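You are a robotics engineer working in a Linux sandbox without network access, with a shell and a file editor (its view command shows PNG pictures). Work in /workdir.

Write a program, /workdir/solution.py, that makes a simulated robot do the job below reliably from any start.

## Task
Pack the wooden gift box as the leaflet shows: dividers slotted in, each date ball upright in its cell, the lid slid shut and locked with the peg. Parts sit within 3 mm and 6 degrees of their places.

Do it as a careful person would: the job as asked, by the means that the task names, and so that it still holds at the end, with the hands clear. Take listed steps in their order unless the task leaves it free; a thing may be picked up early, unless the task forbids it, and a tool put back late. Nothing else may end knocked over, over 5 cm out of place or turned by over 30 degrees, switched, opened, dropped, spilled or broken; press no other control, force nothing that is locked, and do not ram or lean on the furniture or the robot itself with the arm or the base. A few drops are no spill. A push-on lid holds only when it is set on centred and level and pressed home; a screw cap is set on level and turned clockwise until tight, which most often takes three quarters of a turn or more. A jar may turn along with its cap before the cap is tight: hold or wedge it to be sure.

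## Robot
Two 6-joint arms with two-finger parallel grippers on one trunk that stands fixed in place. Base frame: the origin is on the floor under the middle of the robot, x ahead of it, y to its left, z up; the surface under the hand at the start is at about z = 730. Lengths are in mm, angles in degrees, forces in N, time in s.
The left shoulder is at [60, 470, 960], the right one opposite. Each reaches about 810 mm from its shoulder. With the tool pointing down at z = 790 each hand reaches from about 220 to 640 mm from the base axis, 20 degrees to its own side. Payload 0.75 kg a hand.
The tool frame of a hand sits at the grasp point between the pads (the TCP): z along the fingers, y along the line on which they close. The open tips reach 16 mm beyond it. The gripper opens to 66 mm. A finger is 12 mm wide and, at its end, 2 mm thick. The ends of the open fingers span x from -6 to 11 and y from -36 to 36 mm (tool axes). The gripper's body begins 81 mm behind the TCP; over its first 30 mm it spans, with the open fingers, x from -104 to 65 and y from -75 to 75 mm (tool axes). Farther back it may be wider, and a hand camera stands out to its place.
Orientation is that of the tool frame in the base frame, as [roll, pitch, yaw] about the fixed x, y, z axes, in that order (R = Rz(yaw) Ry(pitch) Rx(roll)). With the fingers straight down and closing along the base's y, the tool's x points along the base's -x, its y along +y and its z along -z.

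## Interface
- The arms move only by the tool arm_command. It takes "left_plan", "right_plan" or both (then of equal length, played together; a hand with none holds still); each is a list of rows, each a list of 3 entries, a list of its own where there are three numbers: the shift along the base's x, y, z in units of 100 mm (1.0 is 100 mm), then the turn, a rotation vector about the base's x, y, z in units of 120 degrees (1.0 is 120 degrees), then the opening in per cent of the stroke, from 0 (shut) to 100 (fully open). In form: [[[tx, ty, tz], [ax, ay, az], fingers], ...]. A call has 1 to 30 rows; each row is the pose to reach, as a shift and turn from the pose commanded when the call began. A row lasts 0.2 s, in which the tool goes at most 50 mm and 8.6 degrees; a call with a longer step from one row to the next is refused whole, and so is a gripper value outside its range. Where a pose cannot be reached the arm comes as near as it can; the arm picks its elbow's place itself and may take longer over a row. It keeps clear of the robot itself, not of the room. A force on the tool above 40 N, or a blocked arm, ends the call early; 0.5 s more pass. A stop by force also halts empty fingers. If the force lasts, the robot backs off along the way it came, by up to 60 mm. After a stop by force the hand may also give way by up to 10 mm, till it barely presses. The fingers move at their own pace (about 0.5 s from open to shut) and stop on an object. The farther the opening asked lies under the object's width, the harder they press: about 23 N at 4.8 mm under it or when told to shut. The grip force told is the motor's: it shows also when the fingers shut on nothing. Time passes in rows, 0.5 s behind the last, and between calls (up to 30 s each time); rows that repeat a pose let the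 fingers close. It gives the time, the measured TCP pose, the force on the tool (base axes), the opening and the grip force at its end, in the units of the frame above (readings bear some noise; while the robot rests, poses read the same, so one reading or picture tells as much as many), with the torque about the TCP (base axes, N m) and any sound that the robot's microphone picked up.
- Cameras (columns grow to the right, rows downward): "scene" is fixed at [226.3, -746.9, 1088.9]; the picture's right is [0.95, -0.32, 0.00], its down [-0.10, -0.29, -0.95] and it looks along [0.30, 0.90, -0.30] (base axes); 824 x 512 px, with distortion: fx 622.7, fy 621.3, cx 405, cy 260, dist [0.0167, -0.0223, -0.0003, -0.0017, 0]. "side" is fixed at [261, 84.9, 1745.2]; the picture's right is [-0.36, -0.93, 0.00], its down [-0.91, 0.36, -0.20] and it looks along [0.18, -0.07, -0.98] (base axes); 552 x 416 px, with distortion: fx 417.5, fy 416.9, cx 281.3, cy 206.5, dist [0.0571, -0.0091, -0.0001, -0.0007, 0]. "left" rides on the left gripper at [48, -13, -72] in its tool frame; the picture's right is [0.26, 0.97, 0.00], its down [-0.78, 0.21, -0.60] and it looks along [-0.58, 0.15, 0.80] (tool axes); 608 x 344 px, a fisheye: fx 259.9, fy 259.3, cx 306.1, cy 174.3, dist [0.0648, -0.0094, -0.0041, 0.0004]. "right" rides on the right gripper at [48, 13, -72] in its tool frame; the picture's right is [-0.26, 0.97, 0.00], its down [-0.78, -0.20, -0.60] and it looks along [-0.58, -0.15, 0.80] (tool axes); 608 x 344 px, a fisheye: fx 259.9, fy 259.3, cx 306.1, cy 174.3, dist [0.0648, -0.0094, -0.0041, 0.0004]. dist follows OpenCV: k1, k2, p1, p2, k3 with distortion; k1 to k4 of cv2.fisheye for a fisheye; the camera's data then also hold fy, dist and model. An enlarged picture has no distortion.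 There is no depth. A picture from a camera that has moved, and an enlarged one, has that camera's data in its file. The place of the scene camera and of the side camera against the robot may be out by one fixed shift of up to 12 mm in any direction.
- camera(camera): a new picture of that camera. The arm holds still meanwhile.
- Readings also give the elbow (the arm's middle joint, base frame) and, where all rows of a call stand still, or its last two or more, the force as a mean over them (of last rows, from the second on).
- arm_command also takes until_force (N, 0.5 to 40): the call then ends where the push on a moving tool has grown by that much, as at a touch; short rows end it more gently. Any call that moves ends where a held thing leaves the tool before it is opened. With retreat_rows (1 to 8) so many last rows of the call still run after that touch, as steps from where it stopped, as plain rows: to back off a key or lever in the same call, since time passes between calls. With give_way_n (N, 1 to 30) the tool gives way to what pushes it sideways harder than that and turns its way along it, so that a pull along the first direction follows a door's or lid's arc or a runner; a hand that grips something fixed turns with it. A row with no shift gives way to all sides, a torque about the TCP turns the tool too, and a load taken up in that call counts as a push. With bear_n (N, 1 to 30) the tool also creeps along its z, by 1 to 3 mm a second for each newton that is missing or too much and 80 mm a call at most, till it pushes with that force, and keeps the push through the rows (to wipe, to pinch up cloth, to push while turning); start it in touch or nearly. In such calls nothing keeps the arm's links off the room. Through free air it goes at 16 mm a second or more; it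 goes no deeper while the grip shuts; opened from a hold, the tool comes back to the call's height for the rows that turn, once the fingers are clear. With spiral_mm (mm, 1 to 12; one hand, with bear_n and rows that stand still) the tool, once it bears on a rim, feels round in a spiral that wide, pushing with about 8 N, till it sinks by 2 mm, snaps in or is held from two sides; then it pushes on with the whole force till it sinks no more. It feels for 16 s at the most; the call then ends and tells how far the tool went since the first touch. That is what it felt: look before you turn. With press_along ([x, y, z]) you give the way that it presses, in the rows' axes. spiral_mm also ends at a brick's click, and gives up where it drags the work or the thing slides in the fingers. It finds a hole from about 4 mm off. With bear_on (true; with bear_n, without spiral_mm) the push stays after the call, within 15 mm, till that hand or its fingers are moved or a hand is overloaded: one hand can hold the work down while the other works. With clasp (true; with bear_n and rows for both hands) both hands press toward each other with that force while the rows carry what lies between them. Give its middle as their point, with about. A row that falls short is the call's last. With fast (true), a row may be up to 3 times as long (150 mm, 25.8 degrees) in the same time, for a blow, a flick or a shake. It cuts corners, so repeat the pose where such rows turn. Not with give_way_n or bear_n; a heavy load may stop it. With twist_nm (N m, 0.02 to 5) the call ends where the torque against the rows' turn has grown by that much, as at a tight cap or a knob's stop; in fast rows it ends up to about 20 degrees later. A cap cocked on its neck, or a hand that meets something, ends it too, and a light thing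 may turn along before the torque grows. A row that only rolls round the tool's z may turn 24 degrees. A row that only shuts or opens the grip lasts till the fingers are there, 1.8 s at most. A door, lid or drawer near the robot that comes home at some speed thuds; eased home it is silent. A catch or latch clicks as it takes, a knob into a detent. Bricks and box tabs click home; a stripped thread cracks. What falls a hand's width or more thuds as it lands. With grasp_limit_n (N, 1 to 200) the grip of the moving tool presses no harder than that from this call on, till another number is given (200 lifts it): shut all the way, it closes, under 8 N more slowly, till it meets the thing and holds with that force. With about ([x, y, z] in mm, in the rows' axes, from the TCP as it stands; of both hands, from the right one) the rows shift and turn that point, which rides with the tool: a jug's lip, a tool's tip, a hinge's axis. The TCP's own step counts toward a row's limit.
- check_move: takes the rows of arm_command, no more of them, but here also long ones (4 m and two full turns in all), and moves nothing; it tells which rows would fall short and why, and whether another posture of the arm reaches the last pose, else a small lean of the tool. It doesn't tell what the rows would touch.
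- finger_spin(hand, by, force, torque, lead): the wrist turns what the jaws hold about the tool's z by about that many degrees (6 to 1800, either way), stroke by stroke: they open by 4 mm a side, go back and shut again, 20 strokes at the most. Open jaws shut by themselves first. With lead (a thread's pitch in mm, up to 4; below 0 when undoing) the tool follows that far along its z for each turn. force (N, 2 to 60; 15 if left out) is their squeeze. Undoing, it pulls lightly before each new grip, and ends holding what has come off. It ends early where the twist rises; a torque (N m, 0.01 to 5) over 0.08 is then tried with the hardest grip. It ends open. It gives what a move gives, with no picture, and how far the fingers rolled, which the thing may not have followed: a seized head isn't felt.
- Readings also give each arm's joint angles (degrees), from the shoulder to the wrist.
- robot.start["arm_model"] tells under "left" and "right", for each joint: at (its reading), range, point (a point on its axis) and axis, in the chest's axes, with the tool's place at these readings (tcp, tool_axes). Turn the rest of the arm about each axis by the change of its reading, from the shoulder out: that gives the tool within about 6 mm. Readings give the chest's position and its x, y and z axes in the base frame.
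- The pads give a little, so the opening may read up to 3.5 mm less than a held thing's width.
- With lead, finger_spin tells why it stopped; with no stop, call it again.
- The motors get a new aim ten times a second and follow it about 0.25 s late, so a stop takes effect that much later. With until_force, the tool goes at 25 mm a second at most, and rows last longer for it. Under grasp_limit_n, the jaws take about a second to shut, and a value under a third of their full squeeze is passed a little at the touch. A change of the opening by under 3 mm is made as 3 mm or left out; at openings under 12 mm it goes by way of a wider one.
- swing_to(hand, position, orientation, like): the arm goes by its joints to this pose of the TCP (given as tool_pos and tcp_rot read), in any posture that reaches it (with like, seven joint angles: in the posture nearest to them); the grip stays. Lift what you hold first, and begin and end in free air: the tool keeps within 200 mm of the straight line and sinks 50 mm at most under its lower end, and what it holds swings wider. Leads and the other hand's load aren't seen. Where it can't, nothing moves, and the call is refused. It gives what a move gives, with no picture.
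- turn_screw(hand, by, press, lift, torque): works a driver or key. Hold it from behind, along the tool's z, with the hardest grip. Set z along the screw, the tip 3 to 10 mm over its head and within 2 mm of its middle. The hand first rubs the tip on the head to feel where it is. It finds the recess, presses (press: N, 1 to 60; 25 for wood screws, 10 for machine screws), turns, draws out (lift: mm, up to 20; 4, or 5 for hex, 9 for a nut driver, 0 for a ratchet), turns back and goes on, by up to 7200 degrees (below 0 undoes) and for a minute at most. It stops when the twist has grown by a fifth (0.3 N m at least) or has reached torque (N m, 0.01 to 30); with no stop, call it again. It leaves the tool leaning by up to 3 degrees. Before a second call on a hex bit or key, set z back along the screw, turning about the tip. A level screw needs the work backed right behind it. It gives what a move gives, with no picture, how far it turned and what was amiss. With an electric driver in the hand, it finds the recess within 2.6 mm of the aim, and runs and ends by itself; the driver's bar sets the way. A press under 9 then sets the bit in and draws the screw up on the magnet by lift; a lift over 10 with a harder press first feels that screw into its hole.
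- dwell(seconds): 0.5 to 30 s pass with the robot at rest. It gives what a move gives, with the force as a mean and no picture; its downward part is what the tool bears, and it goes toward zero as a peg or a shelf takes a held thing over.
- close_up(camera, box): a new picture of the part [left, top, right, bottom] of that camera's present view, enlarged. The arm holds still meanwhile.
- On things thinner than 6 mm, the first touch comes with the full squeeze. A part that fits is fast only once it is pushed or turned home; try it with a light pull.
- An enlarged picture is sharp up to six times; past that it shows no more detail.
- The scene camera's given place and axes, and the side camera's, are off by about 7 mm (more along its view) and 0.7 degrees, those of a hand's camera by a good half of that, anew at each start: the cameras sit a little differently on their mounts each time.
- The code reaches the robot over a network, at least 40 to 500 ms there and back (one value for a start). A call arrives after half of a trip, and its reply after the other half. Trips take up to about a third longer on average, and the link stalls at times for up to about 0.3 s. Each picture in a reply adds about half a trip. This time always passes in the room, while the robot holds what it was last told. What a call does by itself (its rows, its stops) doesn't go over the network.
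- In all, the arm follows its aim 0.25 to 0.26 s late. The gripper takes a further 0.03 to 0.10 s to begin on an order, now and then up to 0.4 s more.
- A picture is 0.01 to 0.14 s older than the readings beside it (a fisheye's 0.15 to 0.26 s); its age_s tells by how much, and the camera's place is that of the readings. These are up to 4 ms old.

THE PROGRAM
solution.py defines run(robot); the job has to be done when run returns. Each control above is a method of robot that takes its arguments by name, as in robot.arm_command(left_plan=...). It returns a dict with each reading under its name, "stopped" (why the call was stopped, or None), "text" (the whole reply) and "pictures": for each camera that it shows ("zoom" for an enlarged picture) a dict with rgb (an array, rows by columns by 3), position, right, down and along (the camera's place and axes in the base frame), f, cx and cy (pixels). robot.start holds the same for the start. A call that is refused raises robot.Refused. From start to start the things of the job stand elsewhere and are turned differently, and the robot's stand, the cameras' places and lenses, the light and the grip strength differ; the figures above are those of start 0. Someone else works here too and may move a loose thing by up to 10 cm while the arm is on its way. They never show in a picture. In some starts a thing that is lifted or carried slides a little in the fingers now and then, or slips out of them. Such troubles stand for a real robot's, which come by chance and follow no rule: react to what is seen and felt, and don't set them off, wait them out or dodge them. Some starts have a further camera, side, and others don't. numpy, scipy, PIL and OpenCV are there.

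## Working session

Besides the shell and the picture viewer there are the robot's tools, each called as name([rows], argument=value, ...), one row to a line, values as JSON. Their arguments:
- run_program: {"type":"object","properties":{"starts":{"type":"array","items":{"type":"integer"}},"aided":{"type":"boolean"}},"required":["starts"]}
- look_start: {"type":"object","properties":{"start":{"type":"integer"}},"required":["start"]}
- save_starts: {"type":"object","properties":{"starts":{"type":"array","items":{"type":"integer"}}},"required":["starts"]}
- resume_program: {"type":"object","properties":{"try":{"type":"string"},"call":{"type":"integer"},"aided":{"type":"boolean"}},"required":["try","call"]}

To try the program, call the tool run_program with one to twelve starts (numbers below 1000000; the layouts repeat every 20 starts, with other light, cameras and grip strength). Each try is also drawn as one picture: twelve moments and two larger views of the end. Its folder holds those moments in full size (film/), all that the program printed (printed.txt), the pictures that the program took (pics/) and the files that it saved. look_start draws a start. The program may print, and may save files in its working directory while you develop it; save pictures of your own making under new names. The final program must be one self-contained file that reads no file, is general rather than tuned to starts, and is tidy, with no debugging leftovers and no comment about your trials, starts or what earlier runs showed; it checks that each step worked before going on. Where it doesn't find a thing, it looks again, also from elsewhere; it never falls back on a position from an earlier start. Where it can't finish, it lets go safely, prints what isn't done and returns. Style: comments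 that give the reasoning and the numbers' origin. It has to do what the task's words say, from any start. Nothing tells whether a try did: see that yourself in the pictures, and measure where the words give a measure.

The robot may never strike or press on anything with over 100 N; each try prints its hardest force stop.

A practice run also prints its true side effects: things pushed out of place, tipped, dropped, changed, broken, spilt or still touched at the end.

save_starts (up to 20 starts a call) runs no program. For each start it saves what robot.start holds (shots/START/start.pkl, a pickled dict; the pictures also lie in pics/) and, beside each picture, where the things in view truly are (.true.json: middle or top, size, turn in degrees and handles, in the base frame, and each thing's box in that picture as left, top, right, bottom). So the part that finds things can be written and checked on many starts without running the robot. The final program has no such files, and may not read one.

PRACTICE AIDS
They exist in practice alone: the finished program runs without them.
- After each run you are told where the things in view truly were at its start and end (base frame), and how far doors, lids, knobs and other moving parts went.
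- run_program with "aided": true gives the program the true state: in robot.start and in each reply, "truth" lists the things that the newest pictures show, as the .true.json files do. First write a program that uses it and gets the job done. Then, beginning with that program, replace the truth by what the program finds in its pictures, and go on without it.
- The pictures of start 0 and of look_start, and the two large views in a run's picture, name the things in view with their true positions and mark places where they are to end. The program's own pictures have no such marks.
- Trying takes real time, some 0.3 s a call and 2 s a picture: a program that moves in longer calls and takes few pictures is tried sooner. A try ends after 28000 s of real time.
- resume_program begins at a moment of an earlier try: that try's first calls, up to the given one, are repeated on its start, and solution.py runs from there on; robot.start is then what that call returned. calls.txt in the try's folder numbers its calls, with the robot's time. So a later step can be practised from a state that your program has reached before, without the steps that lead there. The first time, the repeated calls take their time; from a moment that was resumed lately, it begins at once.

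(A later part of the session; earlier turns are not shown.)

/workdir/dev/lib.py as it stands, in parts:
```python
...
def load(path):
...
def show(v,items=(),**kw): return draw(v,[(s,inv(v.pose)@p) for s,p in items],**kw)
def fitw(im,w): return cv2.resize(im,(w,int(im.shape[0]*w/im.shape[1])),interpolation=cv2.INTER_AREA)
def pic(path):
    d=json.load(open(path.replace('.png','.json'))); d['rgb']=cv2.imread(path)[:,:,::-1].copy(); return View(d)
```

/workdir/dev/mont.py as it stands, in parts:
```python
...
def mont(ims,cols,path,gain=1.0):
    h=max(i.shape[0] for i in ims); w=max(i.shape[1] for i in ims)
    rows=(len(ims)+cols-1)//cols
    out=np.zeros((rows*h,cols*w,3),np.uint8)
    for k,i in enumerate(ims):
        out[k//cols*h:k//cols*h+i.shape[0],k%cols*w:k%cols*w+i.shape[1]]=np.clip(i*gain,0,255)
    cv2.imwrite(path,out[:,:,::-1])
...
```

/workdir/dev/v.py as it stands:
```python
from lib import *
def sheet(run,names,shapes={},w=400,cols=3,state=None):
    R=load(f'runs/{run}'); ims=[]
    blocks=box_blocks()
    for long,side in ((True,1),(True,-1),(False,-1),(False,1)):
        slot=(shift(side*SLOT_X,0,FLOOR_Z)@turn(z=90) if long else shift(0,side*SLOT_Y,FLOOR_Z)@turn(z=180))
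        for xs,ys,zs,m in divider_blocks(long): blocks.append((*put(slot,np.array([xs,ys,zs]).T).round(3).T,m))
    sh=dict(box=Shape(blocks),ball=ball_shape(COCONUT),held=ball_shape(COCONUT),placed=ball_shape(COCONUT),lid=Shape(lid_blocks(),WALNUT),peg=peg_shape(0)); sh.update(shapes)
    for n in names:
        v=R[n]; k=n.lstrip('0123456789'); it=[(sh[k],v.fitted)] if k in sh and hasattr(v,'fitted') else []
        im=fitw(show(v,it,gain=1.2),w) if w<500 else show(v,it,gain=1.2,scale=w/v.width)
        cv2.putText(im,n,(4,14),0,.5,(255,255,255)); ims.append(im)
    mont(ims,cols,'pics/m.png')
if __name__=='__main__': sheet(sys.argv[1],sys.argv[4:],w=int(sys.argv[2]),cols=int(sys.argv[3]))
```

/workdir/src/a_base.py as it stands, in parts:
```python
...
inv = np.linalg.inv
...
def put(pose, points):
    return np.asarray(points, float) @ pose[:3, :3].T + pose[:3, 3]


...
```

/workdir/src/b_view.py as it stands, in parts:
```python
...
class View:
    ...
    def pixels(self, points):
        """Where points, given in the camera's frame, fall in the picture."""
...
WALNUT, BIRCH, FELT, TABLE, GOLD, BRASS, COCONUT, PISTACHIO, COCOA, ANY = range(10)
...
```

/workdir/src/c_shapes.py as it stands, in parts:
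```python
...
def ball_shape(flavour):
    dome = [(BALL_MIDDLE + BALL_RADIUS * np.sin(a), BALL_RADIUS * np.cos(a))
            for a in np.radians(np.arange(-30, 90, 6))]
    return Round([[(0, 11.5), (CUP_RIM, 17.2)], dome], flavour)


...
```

resume_program(try="012_start3", call=197, aided=true)

```text
start 3: the program ran to its end; ended at 471 s after 139 calls; force stops 0; side effects: none; picture: runs/014_start3/film.png
truly, at the start (base frame, mm): wooden gift box middle [479.0, 50.0, 757.0], turned -89.0 degrees; long divider middle [419.0, 290.0, 752.0], turned -90.0 degrees; short divider middle [355.0, 290.0, 752.0], turned -90.0 degrees; long divider middle [451.0, 290.0, 752.0], turned -90.0 degrees; short divider middle [387.0, 290.0, 752.0], turned -90.0 degrees; coconut date ball middle [448.0, -135.0, 756.0], turned -90.0 degrees; coconut date ball middle [448.0, -205.0, 756.0], turned -90.0 degrees; coconut date ball middle [448.0, -275.0, 756.0], turned -90.0 degrees; pistachio date ball middle [523.0, -135.0, 756.0], turned -90.0 degrees; pistachio date ball middle [523.0, -205.0, 756.0], turned -90.0 degrees; pistachio date ball middle [523.0, -275.0, 756.0], turned -90.0 degrees; cocoa date ball middle [598.0, -135.0, 756.0], turned -90.0 degrees; cocoa date ball middle [598.0, -205.0, 756.0], turned -90.0 degrees; cocoa date ball middle [598.0, -275.0, 756.0], turned -90.0 degrees; sliding window lid middle [570.0, 290.0, 757.0], turned -90.0 degrees; brass peg middle [383.0, -291.0, 760.0], turned -90.0 degrees
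truly, at the end (base frame, mm): wooden gift box middle [386.0, 27.0, 757.0], turned -89.0 degrees; long divider middle [360.0, 24.0, 748.0], turned -89.0 degrees; short divider middle [386.0, 54.0, 748.0], turned 1.0 degrees; long divider middle [413.0, 25.0, 748.0], turned -89.0 degrees; short divider middle [387.0, -5.0, 748.0], turned 1.0 degrees; coconut date ball middle [335.0, -36.0, 752.0], turned -130.0 degrees; coconut date ball middle [387.0, 25.0, 752.0], turned -124.0 degrees; coconut date ball middle [439.0, 87.0, 752.0], turned -75.0 degrees; pistachio date ball middle [523.0, -135.0, 756.0], turned -90.0 degrees; pistachio date ball middle [388.0, -34.0, 752.0], turned -29.0 degrees; pistachio date ball middle [332.0, 82.0, 752.0], turned -111.0 degrees; cocoa date ball middle [598.0, -135.0, 756.0], turned -90.0 degrees; cocoa date ball middle [598.0, -205.0, 756.0], turned -90.0 degrees; cocoa date ball middle [598.0, -275.0, 756.0], turned -90.0 degrees; sliding window lid middle [570.0, 290.0, 757.0], turned -90.0 degrees; brass peg middle [383.0, -291.0, 760.0], turned -90.0 degrees
 [-0.3 -0.4  0.1 -0.   0.2  0. ]
  261placed 0.54 43 [-0.  -0.5  0.3  0.  -0.   0. ]
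  in box [-0.28 -0.37]
plan (0, 0, -5) 0.9
  267ball 0.73 61 [-2.6 -1.8  1.8  0.  -0.   0. ]
grip 32.0 3.0
  272held 0.78 32 [-1.1 -0.  -0.8  0.  -0.  -0. ]
  275box 0.87 202 [ 0.8 -0.1  0.1  0.3 -0.   0.1]
  275held 0.90 37 [-0.2  0.   0.1  0.  -0.   0. ]
  279box 0.61 185 [ 0.   0.  -0.3 -0.3  0.   0.1]
  279held 0.86 24 [ 0.4  0.2 -0.4  0.  -0.  -0. ]
  err [ 0.08 -0.75 -0.92  0.25  0.04  0.1 ]
  282box 0.92 337 [-0.7 -2.   0.3  0.2  0.   0.2]
  282placed 0.60 38 [ 0.5 -0.5  0.3  0.  -0.  -0. ]
  in box [ 0.08 -0.69]
STATE coconut 283
plan (0, 15, 5) 1.3
  288ball 0.90 72 [ 1.4  0.1  0.8 -0.   0.  -0. ]
grip 32.4 3.7
  293held 0.86 38 [ 0.1 -0.3 -1.2  0.  -0.  -0. ]
  296box 0.79 252 [ 0.6 -0.1 -0.5  0.  -0.6 -0.2]
  296held 0.86 24 [-0.   0.  -0.2 -0.   0.  -0. ]
  304box 0.90 168 [-0.8  0.7  0.7  0.5 -0.   0.2]
  304held 0.80 16 [ 1.3  0.3  0.4 -0.   0.  -0. ]
  err [ 1.47 -0.65 -0.52 -0.69  0.09 -0.21]
  306box 0.90 168 [-0.2 -0.8 -1.4 -0.1 -0.1  0. ]
  306held 0.75 15 [ 1.4  0.3  0.3 -0.   0.   0. ]
  err [-0.03  1.31  1.11 -0.63  0.15  0.05]
  308box 0.93 178 [0.1 0.2 0.  0.2 0.  0. ]
  308held 0.80 16 [ 2.1  0.4  0.6 -0.   0.   0. ]
  err [ 0.52 -0.66 -1.32 -0.22 -0.13 -0.12]
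  311box 0.79 336 [ 0.3 -1.1 -0.1 -0.4  0.   0.2]
  311placed 0.50 31 [ 1.1 -0.8  0.   0.   0.  -0. ]
  in box [ 0.65 -1.19]
plan (90, 0, 0) 1.2
  317ball 0.89 75 [-0.2  0.3  0.6  0.  -0.  -0. ]
grip 32.8 3.7
  322held 0.77 33 [ 0.2  0.7 -1.4 -0.   0.   0. ]
  325box 0.80 184 [ 0.9  0.   1.9 -0.   0.8 -0. ]
  325held 0.58 18 [ 0.  -0.2  0.1  0.  -0.   0. ]
  328box 0.62 93 [-0.1  0.  -0.3  0.1 -0.1 -0. ]
  328held 0.60 25 [-0.3  0.1  1.5  0.  -0.  -0. ]
  err [-0.19  0.11  2.56  0.17  0.15  0.05]
  330box 0.64 96 [-0.1 -0.2 -0.3 -0.1  0.1  0. ]
  330held 0.55 23 [-0.1  0.2  1.3 -0.  -0.  -0. ]
  err [ 0.06  0.47 -0.67  0.06  0.1   0.14]
  333box 0.83 230 [ 0.1  0.   0.3  0.  -0.3  0. ]
  333placed 0.55 47 [ 0.9 -0.5  0.3 -0.  -0.  -0. ]
  in box [0.89 0.48]
Traceback (most recent call last):
  File "solution.py", line 1282, in run
    try: exp(robot,job)
         ~~~^^^^^^^^^^^
  File "solution.py", line 1295, in exp
    job.add_ball(fl,*c); print('  in box',job.packed[-1][1][:2,3]-(53*c[0],59*c[1]))
    ~~~~~~~~~~~~^^^^^^^
  File "solution.py", line 1035, in add_ball
    place = min(found, key=lambda pose: norm(pose[:3, 3] - arm.chain.points[1]))
ValueError: min() iterable argument is empty
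```

```bash
cd /workdir; head -24 runs/014_start3/printed.txt; python - <<'E'
import sys; sys.path.insert(0,'dev')
from v import *
R=load('runs/014_start3'); ks=[k for k in R if 'placed' in k]; print(ks)
ims=[]
for k,fl in zip(ks,(COCONUT,)*3+(PISTACHIO,)*2):
    v=R[k]; c=v.pixels(put(inv(v.pose)@v.fitted,(0,0,18))).astype(int); ims.append(show(v,[(ball_shape(fl),v.fitted)],scale=2,gain=1.5,crop=(c[0]-100,c[1]-100,c[0]+100,c[1]+100)))
ims.append(fitw(show(pic(sorted(glob.glob('runs/014_start3/pics/*right.png'))[-1])),400))
mont(ims,3,'pics/m.png')
E
```

```text
plan (40, 30, 0) -0.8
  203ball 0.79 63 [-2.1  0.6  2.  -0.  -0.  -0. ]
grip 32.4 3.8
  212held 0.96 45 [ 1.2  1.  -1.4 -0.  -0.  -0. ]
  215box 0.96 224 [-0.3 -0.2 -2.5  0.6 -0.   0. ]
  215held 0.93 43 [-0.  -0.  -0.1 -0.  -0.  -0. ]
  223box 0.96 163 [ 0.5 -1.   0.  -0.1 -0.3  0.1]
  223held 0.86 24 [-0.3 -0.1  0.1 -0.   0.  -0. ]
  err [-2.41  3.21  1.55  0.68  0.61 -0.24]
  225box 0.92 156 [-1.7  1.3  0.   0.5  0.4 -0.2]
  225held 0.77 23 [-0.2  0.   0.  -0.  -0.  -0. ]
  err [ 0.12 -0.63  0.27 -0.56 -0.01  0.68]
  228box 0.90 251 [ 1.2 -0.5 -0.2 -0.5 -0.5 -0. ]
  228placed 0.55 39 [ 0.3  1.1  0.2 -0.  -0.   0. ]
  in box [0.01 1.14]
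plan (0, 10, 0) 3.6
  234ball 0.70 57 [-3.6 -0.8  2.3  0.  -0.   0. ]
grip 32.4 4.1
  242held 0.87 39 [ 0.2  0.  -0.8 -0.   0.  -0. ]
  245box 0.95 320 [ 0.2 -0.8  1.  -0.3  0.2  0.2]
  245held 0.89 40 [-0.2 -0.1  0.1 -0.   0.  -0. ]
  253box 0.92 204 [ 0.2 -0.2 -0.2  0.  -0.1 -0. ]
  253held 0.77 30 [ 0.2  0.3 -0.1  0.  -0.   0. ]
  err [ 0.97  0.03 -1.57 -0.12 -0.05  0.13]
['228placed', '261placed', '282placed', '311placed', '333placed']
```

View /workdir/pics/m.png

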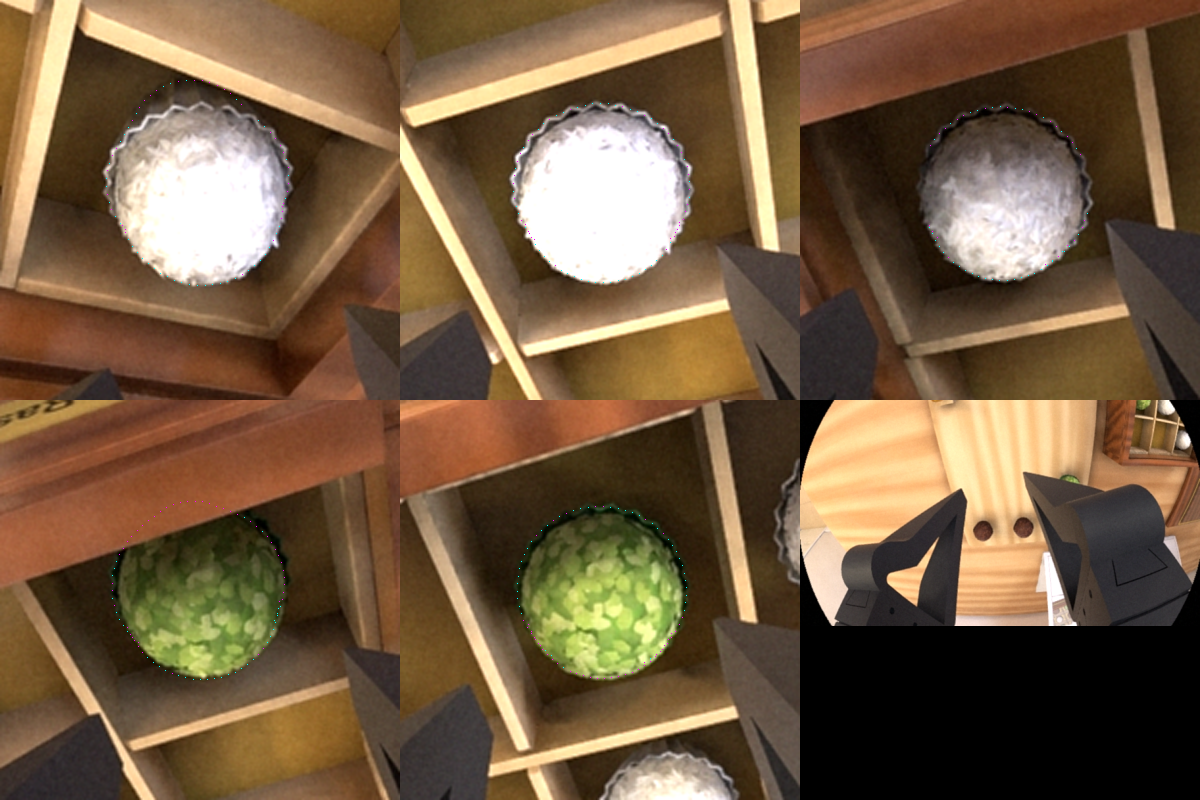

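```bash
cd /workdir && wc -l src/*.py dev/*.py && cat src/a_base.py src/b_view.py
```

```text
    61 src/a_base.py
   297 src/b_view.py
   109 src/c_shapes.py
   237 src/d_arm.py
   129 src/e_find.py
   396 src/f_job.py
    12 dev/a1.py
    17 dev/a2.py
    18 dev/a3.py
    17 dev/a4.py
     7 dev/a5.py
    18 dev/a6.py
     9 dev/a7.py
    36 dev/a8.py
    20 dev/boxfit.py
    28 dev/cells.py
    34 dev/dims.py
    25 dev/e1.py
    32 dev/e2.py
    28 dev/e3.py
    25 dev/e4.py
    41 dev/e5.py
    10 dev/e6.py
    14 dev/e7.py
    27 dev/explib.py
    26 dev/fing.py
    47 dev/fing2.py
    48 dev/fing3.py
    28 dev/kin.py
    29 dev/lib.py
    27 dev/lidm.py
    23 dev/lidm2.py
    11 dev/mont.py
    55 dev/rec.py
    14 dev/v.py
    49 dev/vis0.py
  2004 total
import itertools

import cv2
import numpy as np
from scipy.ndimage import gaussian_filter1d
from scipy.optimize import least_squares
from scipy.spatial.transform import Rotation

inv = np.linalg.inv
norm = np.linalg.norm


# ---------------------------------------------------------------- poses (4 x 4, mm and degrees)

def shift(x=0.0, y=0.0, z=0.0):
    pose = np.eye(4)
    pose[:3, 3] = x, y, z
    return pose


def turn(x=0.0, y=0.0, z=0.0):
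    """The pose that turns by the rotation vector (x, y, z)."""
    pose = np.eye(4)
    pose[:3, :3] = cv2.Rodrigues(np.radians([x, y, z]))[0]
    return pose


def step_pose(six):
    return shift(*six[:3]) @ turn(*six[3:])


def rotvec(pose):
    return Rotation.from_matrix(pose[:3, :3]).as_rotvec(degrees=True)


def gap(goal, now):
    """Shift and turn, in the axes of the frame that both are given in, that take now to goal."""
    return np.r_[goal[:3, 3] - now[:3, 3], rotvec(goal[:3, :3] @ now[:3, :3].T)]


def moved(pose, six):
    """The inverse of gap: pose shifted, and turned about its own origin, in its parent's axes."""
    new = turn(*six[3:]) @ pose
    new[:3, 3] = pose[:3, 3] + six[:3]
    return new


def put(pose, points):
    return np.asarray(points, float) @ pose[:3, :3].T + pose[:3, 3]


def heading(pose):
    return np.degrees(np.arctan2(pose[1, 0], pose[0, 0]))


def lean(pose):
    return np.degrees(np.arccos(np.clip(pose[2, 2], -1, 1)))


def unit(vectors):
    return vectors / np.maximum(norm(vectors, axis=-1, keepdims=True), 1e-9)


# ---------------------------------------------------------------- pictures

class View:
    """A picture with its lens. pose is the camera's place as the robot reads it."""

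    def __init__(self, picture):
        self.rgb = picture["rgb"]
        self.height, self.width = self.rgb.shape[:2]
        self.focal = np.array([picture["f"], picture.get("fy", picture["f"])])
        self.fisheye = picture.get("model") == "fisheye"
        # A fisheye's centre counts from the corner of the first pixel, not from its middle.
        self.centre = np.array([picture["cx"], picture["cy"]]) - 0.5 * self.fisheye
        self.dist = np.asarray(picture.get("dist", np.zeros(5)), float)
        self.pose = shift(*picture["position"])
        axes = np.array([picture["right"], picture["down"], picture["along"]]).T
        self.pose[:3, :3] = Rotation.from_matrix(axes).as_matrix()
        smooth = cv2.GaussianBlur(self.rgb.astype(np.float32), (0, 0), 0.6)
        self.colour = smooth + 8  # the 8 keeps the noise of dark pixels out of the ratios
        # All wood is reddish; the robot and the fisheye's corners are broad, dark and grey.
        smooth = cv2.GaussianBlur(smooth, (0, 0), 1.2)
        grey = (smooth[..., 0] < 1.25 * smooth[..., 2] + 4) & (smooth.max(2) < 90)
        grey = cv2.morphologyEx(grey.astype(np.uint8), cv2.MORPH_OPEN, np.ones((7, 7), np.uint8))
        self.blind = cv2.dilate(grey, np.ones((7, 7), np.uint8))
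        self.hands = []  # (shape, pose) of the fingers that may stand in the way

    def pixels(self, points):
        """Where points, given in the camera's frame, fall in the picture."""
        k = self.dist
        if self.fisheye:
            radius = np.maximum(np.hypot(points[..., 0], points[..., 1]), 1e-9)
            angle = np.arctan2(radius, points[..., 2])
            a2 = np.minimum(angle, 1.5) ** 2
            bent = angle * (1 + a2 * (k[0] + a2 * (k[1] + a2 * (k[2] + a2 * k[3]))))
            return points[..., :2] * (bent / radius)[..., None] * self.focal + self.centre
        x, y = np.moveaxis(points[..., :2] / np.maximum(points[..., 2:], 1e-3), -1, 0)
        r2 = np.minimum(x * x + y * y, 2.0)
        gain = 1 + r2 * (k[0] + r2 * k[1])
        flat = np.stack([x * gain + 2 * k[2] * x * y + k[3] * (r2 + 2 * x * x),
                         y * gain + 2 * k[3] * x * y + k[2] * (r2 + 2 * y * y)], -1)
        return flat * self.focal + self.centre

    def rays(self, pixels):
        """Unit rays in the camera's frame through the pixels."""
        pixels = np.asarray(pixels, float)
        flat = (pixels - self.centre) / self.focal
        for _ in range(8):
            if self.fisheye:
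                angle = norm(flat, axis=-1, keepdims=True)
                rays = np.concatenate([flat * np.sinc(angle / np.pi), np.cos(angle)], -1)
            else:
                rays = unit(np.concatenate([flat, np.ones_like(flat[..., :1])], -1))
            flat = flat + (pixels - self.pixels(rays)) / self.focal
        return rays

    def sample(self, image, pixels):
        """Bilinear look-up at an (n, m, 2) array of pixels."""
        return cv2.remap(image, pixels.astype(np.float32), None, cv2.INTER_LINEAR,
                         borderMode=cv2.BORDER_REPLICATE)

    def usable(self, pixels):
        """Which pixels lie in the picture and not on the robot."""
        col, row = np.moveaxis(np.rint(np.clip(pixels, -9, 1e4)).astype(int), -1, 0)
        inside = (col > 1) & (row > 1) & (col < self.width - 2) & (row < self.height - 2)
        return inside & (self.blind[row * inside, col * inside] == 0)

    def map(self, z, middle, half, step=1.0):
        """The picture laid on the level plane at z: colours, usable cells, and the cells' places."""
        ticks = np.arange(-half, half + 0.1, step)
        places = np.stack(np.meshgrid(middle[0] + ticks, middle[1] + ticks, [z], indexing="ij"), -1)[:, :, 0]
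        pixels = self.pixels(put(inv(self.pose), places))
        return self.sample(self.colour, pixels), self.usable(pixels), places

    def on_plane(self, pixels, z):
        """Where the rays through the pixels meet the level plane at z."""
        rays = self.rays(pixels) @ self.pose[:3, :3].T
        return self.pose[:3, 3] + rays * (z - self.pose[2, 3]) / np.minimum(rays[..., 2:], -1e-3)

    def fit(self, shape, prior, doubt, others=(), enough=0.75):
        """The pose of a shape near prior; doubt: the prior's standard errors in its own axes."""
        back = inv(self.pose)
        others = [(other, back @ place) for other, place in list(others) + self.hands]
        fit = fit_shape(self, shape, back @ prior, doubt, others, enough)
        fit.pose = self.pose @ fit.pose
        return fit


# Rough colours of the materials; only their ratios count. ANY stands for a look that isn't known.
WALNUT, BIRCH, FELT, TABLE, GOLD, BRASS, COCONUT, PISTACHIO, COCOA, ANY = range(10)
COLOURS = np.log(np.array([(92, 48, 32), (150, 114, 74), (160, 122, 45), (165, 112, 72),
                           (190, 145, 55), (125, 82, 20), (185, 167, 150), (100, 108, 48),
                           (60, 34, 24), (1, 1, 1)]) + 8.0)
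# Shading moves all three channels alike by about 0.2; grain and tint move each by about 0.06.
SCATTER = inv(0.2 ** 2 * np.ones((3, 3)) + 0.06 ** 2 * np.eye(3))


class Shape:
    """A thing as blocks (x range, y range, z range, material) in its own frame, before a ground."""

    def __init__(self, blocks, ground=TABLE, spacing=3.0):
        spans = np.sort(np.array([block[:3] for block in blocks], float), axis=2)
        self.low, self.high = spans[..., 0], spans[..., 1]
        self.material = np.array([block[3] for block in blocks] + [ground])
        points, along = [], []
        for span, material in zip(spans, self.material):
            for axis in range(3 if material != ANY else 0):
                count = int(np.ceil(np.ptp(span[axis]) / spacing))
                ticks = span[axis, 0] + np.ptp(span[axis]) * (np.arange(count) + 0.5) / count
                ranges = [ticks if other == axis else span[other] for other in range(3)]
                points += list(itertools.product(*ranges))
                along += [np.eye(3)[axis]] * (4 * count)
        self.points, self.along = np.array(points), np.array(along)

    def cast(self, eye, rays):
        """The material that each ray from eye meets first, and how far off (own frame)."""
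        rays = np.where(np.abs(rays) < 1e-9, 1e-9, rays).astype(np.float32)
        enter, leave = 0.0, np.inf
        for axis in range(3):
            a = (self.low[:, axis] - eye[axis]).astype(np.float32) / rays[:, axis, None]
            b = (self.high[:, axis] - eye[axis]).astype(np.float32) / rays[:, axis, None]
            enter, leave = np.maximum(enter, np.minimum(a, b)), np.minimum(leave, np.maximum(a, b))
        reach = np.c_[np.where(enter < leave, enter, np.inf), np.full(len(rays), 1e5)]
        return self.material[reach.argmin(1)], reach.min(1)

    def edges(self, view, pose, others=()):
        """Points of the edges that part two materials in the view.

        Gives the points, their pixels, the normals there and the colour step along each normal.
        others holds (shape, pose) of things around; all poses are in the camera's frame.
        """
        keep = view.usable(view.pixels(put(pose, self.points)))
        points, along = self.points[keep], self.along[keep]
        eye = inv(pose)[:3, 3]
        rays, distance = unit(points - eye), norm(points - eye, axis=1)
        across = unit(np.cross(rays, along))
        # Rays just beside an edge, and 1.5 pixels off, tell what is seen on its two sides.
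        beside = np.vstack([unit(rays + across * k / view.focal[0]) for k in (0.3, -0.3, 1.5, -1.5)])
        material, reach = self.cast(eye, beside)
        for shape, place in others:
            link = inv(place) @ pose
            theirs, their_reach = shape.cast(inv(place)[:3, 3], beside @ link[:3, :3].T)
            material = np.where(their_reach < reach, theirs, material)
            reach = np.minimum(reach, their_reach)
        plus, minus, far_plus, far_minus = material.reshape(4, -1)
        keep = (plus != minus) & (plus == far_plus) & (minus == far_minus)
        keep &= (plus != ANY) & (minus != ANY) & (reach.reshape(4, -1)[:2].min(0) > distance - 2)
        keep &= np.abs((rays * along).sum(1)) < 0.97
        points, along, across = points[keep], along[keep], across[keep]
        pixels = view.pixels(put(pose, points))
        normals = unit(view.pixels(put(pose, points + 0.1 * along)) - pixels)[:, ::-1] * (1, -1)
        aside = view.pixels(put(pose, points + 0.1 * across)) - pixels
        normals *= np.sign((normals * aside).sum(1))[:, None]
        return points, pixels, normals, COLOURS[plus[keep]] - COLOURS[minus[keep]]


class Round(Shape):
    """A turned thing of one material: convex parts, each given as (height, radius) circles."""

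    def __init__(self, parts, material, ground=BIRCH):
        blocks = [((-r, r), (-r, r), (part[0][0], part[-1][0]), ANY)
                  for part in parts for r in [max(radius for _, radius in part)]]
        super().__init__(blocks, ground)
        self.own, self.ground = material, ground
        angles = np.radians(np.arange(0, 360, 4))
        self.parts = [np.array([(r * np.cos(a), r * np.sin(a), z) for z, r in part for a in angles])
                      for part in parts]

    def edges(self, view, pose, others=()):
        """As for blocks, but the edges are the outline, which changes with the view."""
        rims, outlines = [], []
        for part in self.parts:
            flat = put(pose, part)
            flat = flat[:, :2] / np.maximum(flat[:, 2:], 1)
            corners = part[cv2.convexHull(flat.astype(np.float32), returnPoints=False)[:, 0]]
            corners = np.vstack([corners, corners[:1]])
            outline = view.pixels(put(pose, corners))
            run = np.r_[0, np.cumsum(norm(np.diff(outline, axis=0), axis=1))]
            ticks = np.linspace(0, run[-1], 70, endpoint=False)
            rims.append(np.array([np.interp(ticks, run, c) for c in corners.T]).T)
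            outlines.append(outline.astype(np.float32))
        points = np.vstack(rims)
        pixels = view.pixels(put(pose, points)).reshape(len(rims), -1, 2)
        normals = unit(np.roll(pixels, -1, 1) - np.roll(pixels, 1, 1))[..., ::-1] * (1, -1)
        pixels, normals = pixels.reshape(-1, 2), normals.reshape(-1, 2)
        beyond = pixels + 1.5 * normals
        keep = view.usable(pixels)
        for outline in outlines:
            keep &= np.array([cv2.pointPolygonTest(outline, tuple(p), False) < 0 for p in beyond.tolist()])
        behind, reach = np.full(len(points), self.ground), np.full(len(points), 1e5)
        for shape, place in others:
            theirs, their_reach = shape.cast(inv(place)[:3, 3], view.rays(beyond) @ place[:3, :3])
            behind, reach = np.where(their_reach < reach, theirs, behind), np.minimum(reach, their_reach)
        keep &= (behind != ANY) & (reach > norm(put(pose, points), axis=1) - 2)
        return points[keep], pixels[keep], normals[keep], COLOURS[behind[keep]] - COLOURS[self.own]


def edge_profiles(view, pixels, normals, steps, reach):
    """How well the colour step at each half pixel along each normal matches the expected one."""
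    ticks = np.arange(-2 * reach - 2, 2 * reach + 3) / 2
    lines = pixels[:, None] + normals[:, None] * ticks[:, None]
    tangents = (normals[:, ::-1] * (1, -1))[:, None]
    colour = sum(view.sample(view.colour, lines + k * tangents) for k in (-1.2, 0, 1.2)) / 3
    # Ratios are the same under any exposure or tint. A logarithm would draw a blurred edge toward
    # its dark side, so the short profiles that place an edge are divided by their mean instead.
    colour = colour / colour.mean(1, keepdims=True) if reach < 5 else np.log(colour)
    weights = steps @ SCATTER
    level = np.einsum("nmc,nc->nm", colour, weights / (weights * steps).sum(1, keepdims=True))
    return (level[:, 4:] - level[:, :-4]) * view.usable(lines[:, 2:-2])


def pixel_slopes(view, pose, points, pixels, normals):
    """Pixels that each edge point moves along its normal for a mm or degree of the pose."""
    return np.array([((view.pixels(put(pose @ step_pose(0.01 * e), points)) - pixels)
                      * normals).sum(1) / 0.01 for e in np.eye(6)]).T


class Fit:
    """A fitted pose; share: the part of the expected edges found; spread: its standard errors."""

    def __init__(self, pose, share=0.0, count=0, spread=np.full(6, np.inf)):
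        self.pose, self.share, self.count, self.spread = pose, share, count, spread


def search_pose(view, shape, pose, doubt, others, rng):
    """Cross-entropy search for the pose that lays the most edges on matching colour steps."""
    points, pixels, normals, steps = shape.edges(view, pose, others)
    if len(points) < 12:
        return pose
    pick = rng.permutation(len(points))[:400]
    points, pixels, normals, steps = points[pick], pixels[pick], normals[pick], steps[pick]
    slopes = pixel_slopes(view, pose, points, pixels, normals)
    reach = int(np.clip(3 * np.median(norm(slopes * doubt, axis=1)), 5, 70))
    match = np.tanh(2.5 * np.maximum(edge_profiles(view, pixels, normals, steps, reach) - 0.08, 0))
    match[:, [0, -1]] = 0
    mean, root = np.zeros(6), np.diag(doubt)
    for _ in range(14):
        blur = np.clip(0.35 * np.median(norm(slopes @ root, axis=1)), 0.5, 8)
        soft = gaussian_filter1d(match, 2 * blur, axis=1, mode="constant") * np.sqrt(blur)
        tries = mean + rng.standard_normal((700, 6)) @ root.T
        index = np.clip(np.rint(2 * (tries @ slopes.T + reach)).astype(int), 0, 4 * reach)
        score = soft[np.arange(len(points)), index].mean(1) - 0.002 * ((tries / doubt) ** 2).sum(1)
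        best = tries[np.argsort(-score)[:45]]
        spread = 0.75 * np.cov(best.T) + 0.25 * root @ root.T
        mean, root = best.mean(0), np.linalg.cholesky(spread + 1e-12 * np.eye(6))
    return pose @ step_pose(mean)


def edge_offsets(view, pixels, normals, steps, reach):
    """Sub-pixel offset of the matching step near each edge point, and whether there is one."""
    match = edge_profiles(view, pixels, normals, steps, reach)
    ticks = np.arange(-2 * reach, 2 * reach + 1) / 2
    peak = (match * np.exp(-(ticks / reach) ** 2))[:, 1:-1].argmax(1) + 1
    rows = np.arange(len(match))
    for _ in range(2):
        peak = np.clip(peak + np.sign(match[rows, peak + 1] - match[rows, peak]).clip(0)
                       - np.sign(match[rows, peak - 1] - match[rows, peak]).clip(0),
                       1, len(ticks) - 2).astype(int)
    left, top, right = (match[rows, peak + k] for k in (-1, 0, 1))
    fine = 0.25 * (left - right) / np.minimum(left - 2 * top + right, -1e-6)
    return ticks[peak] + np.clip(fine, -0.5, 0.5), (top > 0.14) & (top >= np.maximum(left, right))


def polish_pose(view, shape, pose, prior, doubt, others):
    """Robust least squares on the sub-pixel edges, held loosely to the prior pose."""
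    for reach in (4, 3, 2):
        points, pixels, normals, steps = shape.edges(view, pose, others)
        if len(points) < 12:
            return Fit(pose)
        offsets, found = edge_offsets(view, pixels, normals, steps, reach)
        slopes = pixel_slopes(view, pose, points, pixels, normals)
        link = inv(pose) @ prior
        back, six = np.r_[link[:3, 3], rotvec(link)], np.zeros(6)
        for _ in range(6):
            # Neighbouring edge points err alike, so each counts as if it were good to 1 pixel.
            weights = found / (1 + ((offsets - slopes @ six) / (0.25 * reach)) ** 2)
            normal = slopes.T @ (slopes * weights[:, None]) + np.diag(doubt ** -2.0)
            six = np.linalg.solve(normal, slopes.T @ (weights * offsets) + back / doubt ** 2)
        pose = pose @ step_pose(six)
    good = found & (np.abs(offsets - slopes @ six) < 1.0)
    return Fit(pose, good.mean(), int(good.sum()), np.sqrt(np.diag(inv(normal))))


def fit_shape(view, shape, prior, doubt, others=(), enough=0.7):
    """Search, then polish, with new random tries until enough of the edges are found."""
    doubt = np.array(doubt, float)
    best = Fit(prior)
    for seed in range(4):
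        rng = np.random.default_rng(seed)
        pose = search_pose(view, shape, prior, doubt, others, rng)
        pose = search_pose(view, shape, pose, 0.35 * doubt, others, rng)
        fit = polish_pose(view, shape, pose, prior, doubt, others)
        if fit.count * fit.share > best.count * best.share:
            best = fit
        if best.share >= enough:
            break
    return best
```

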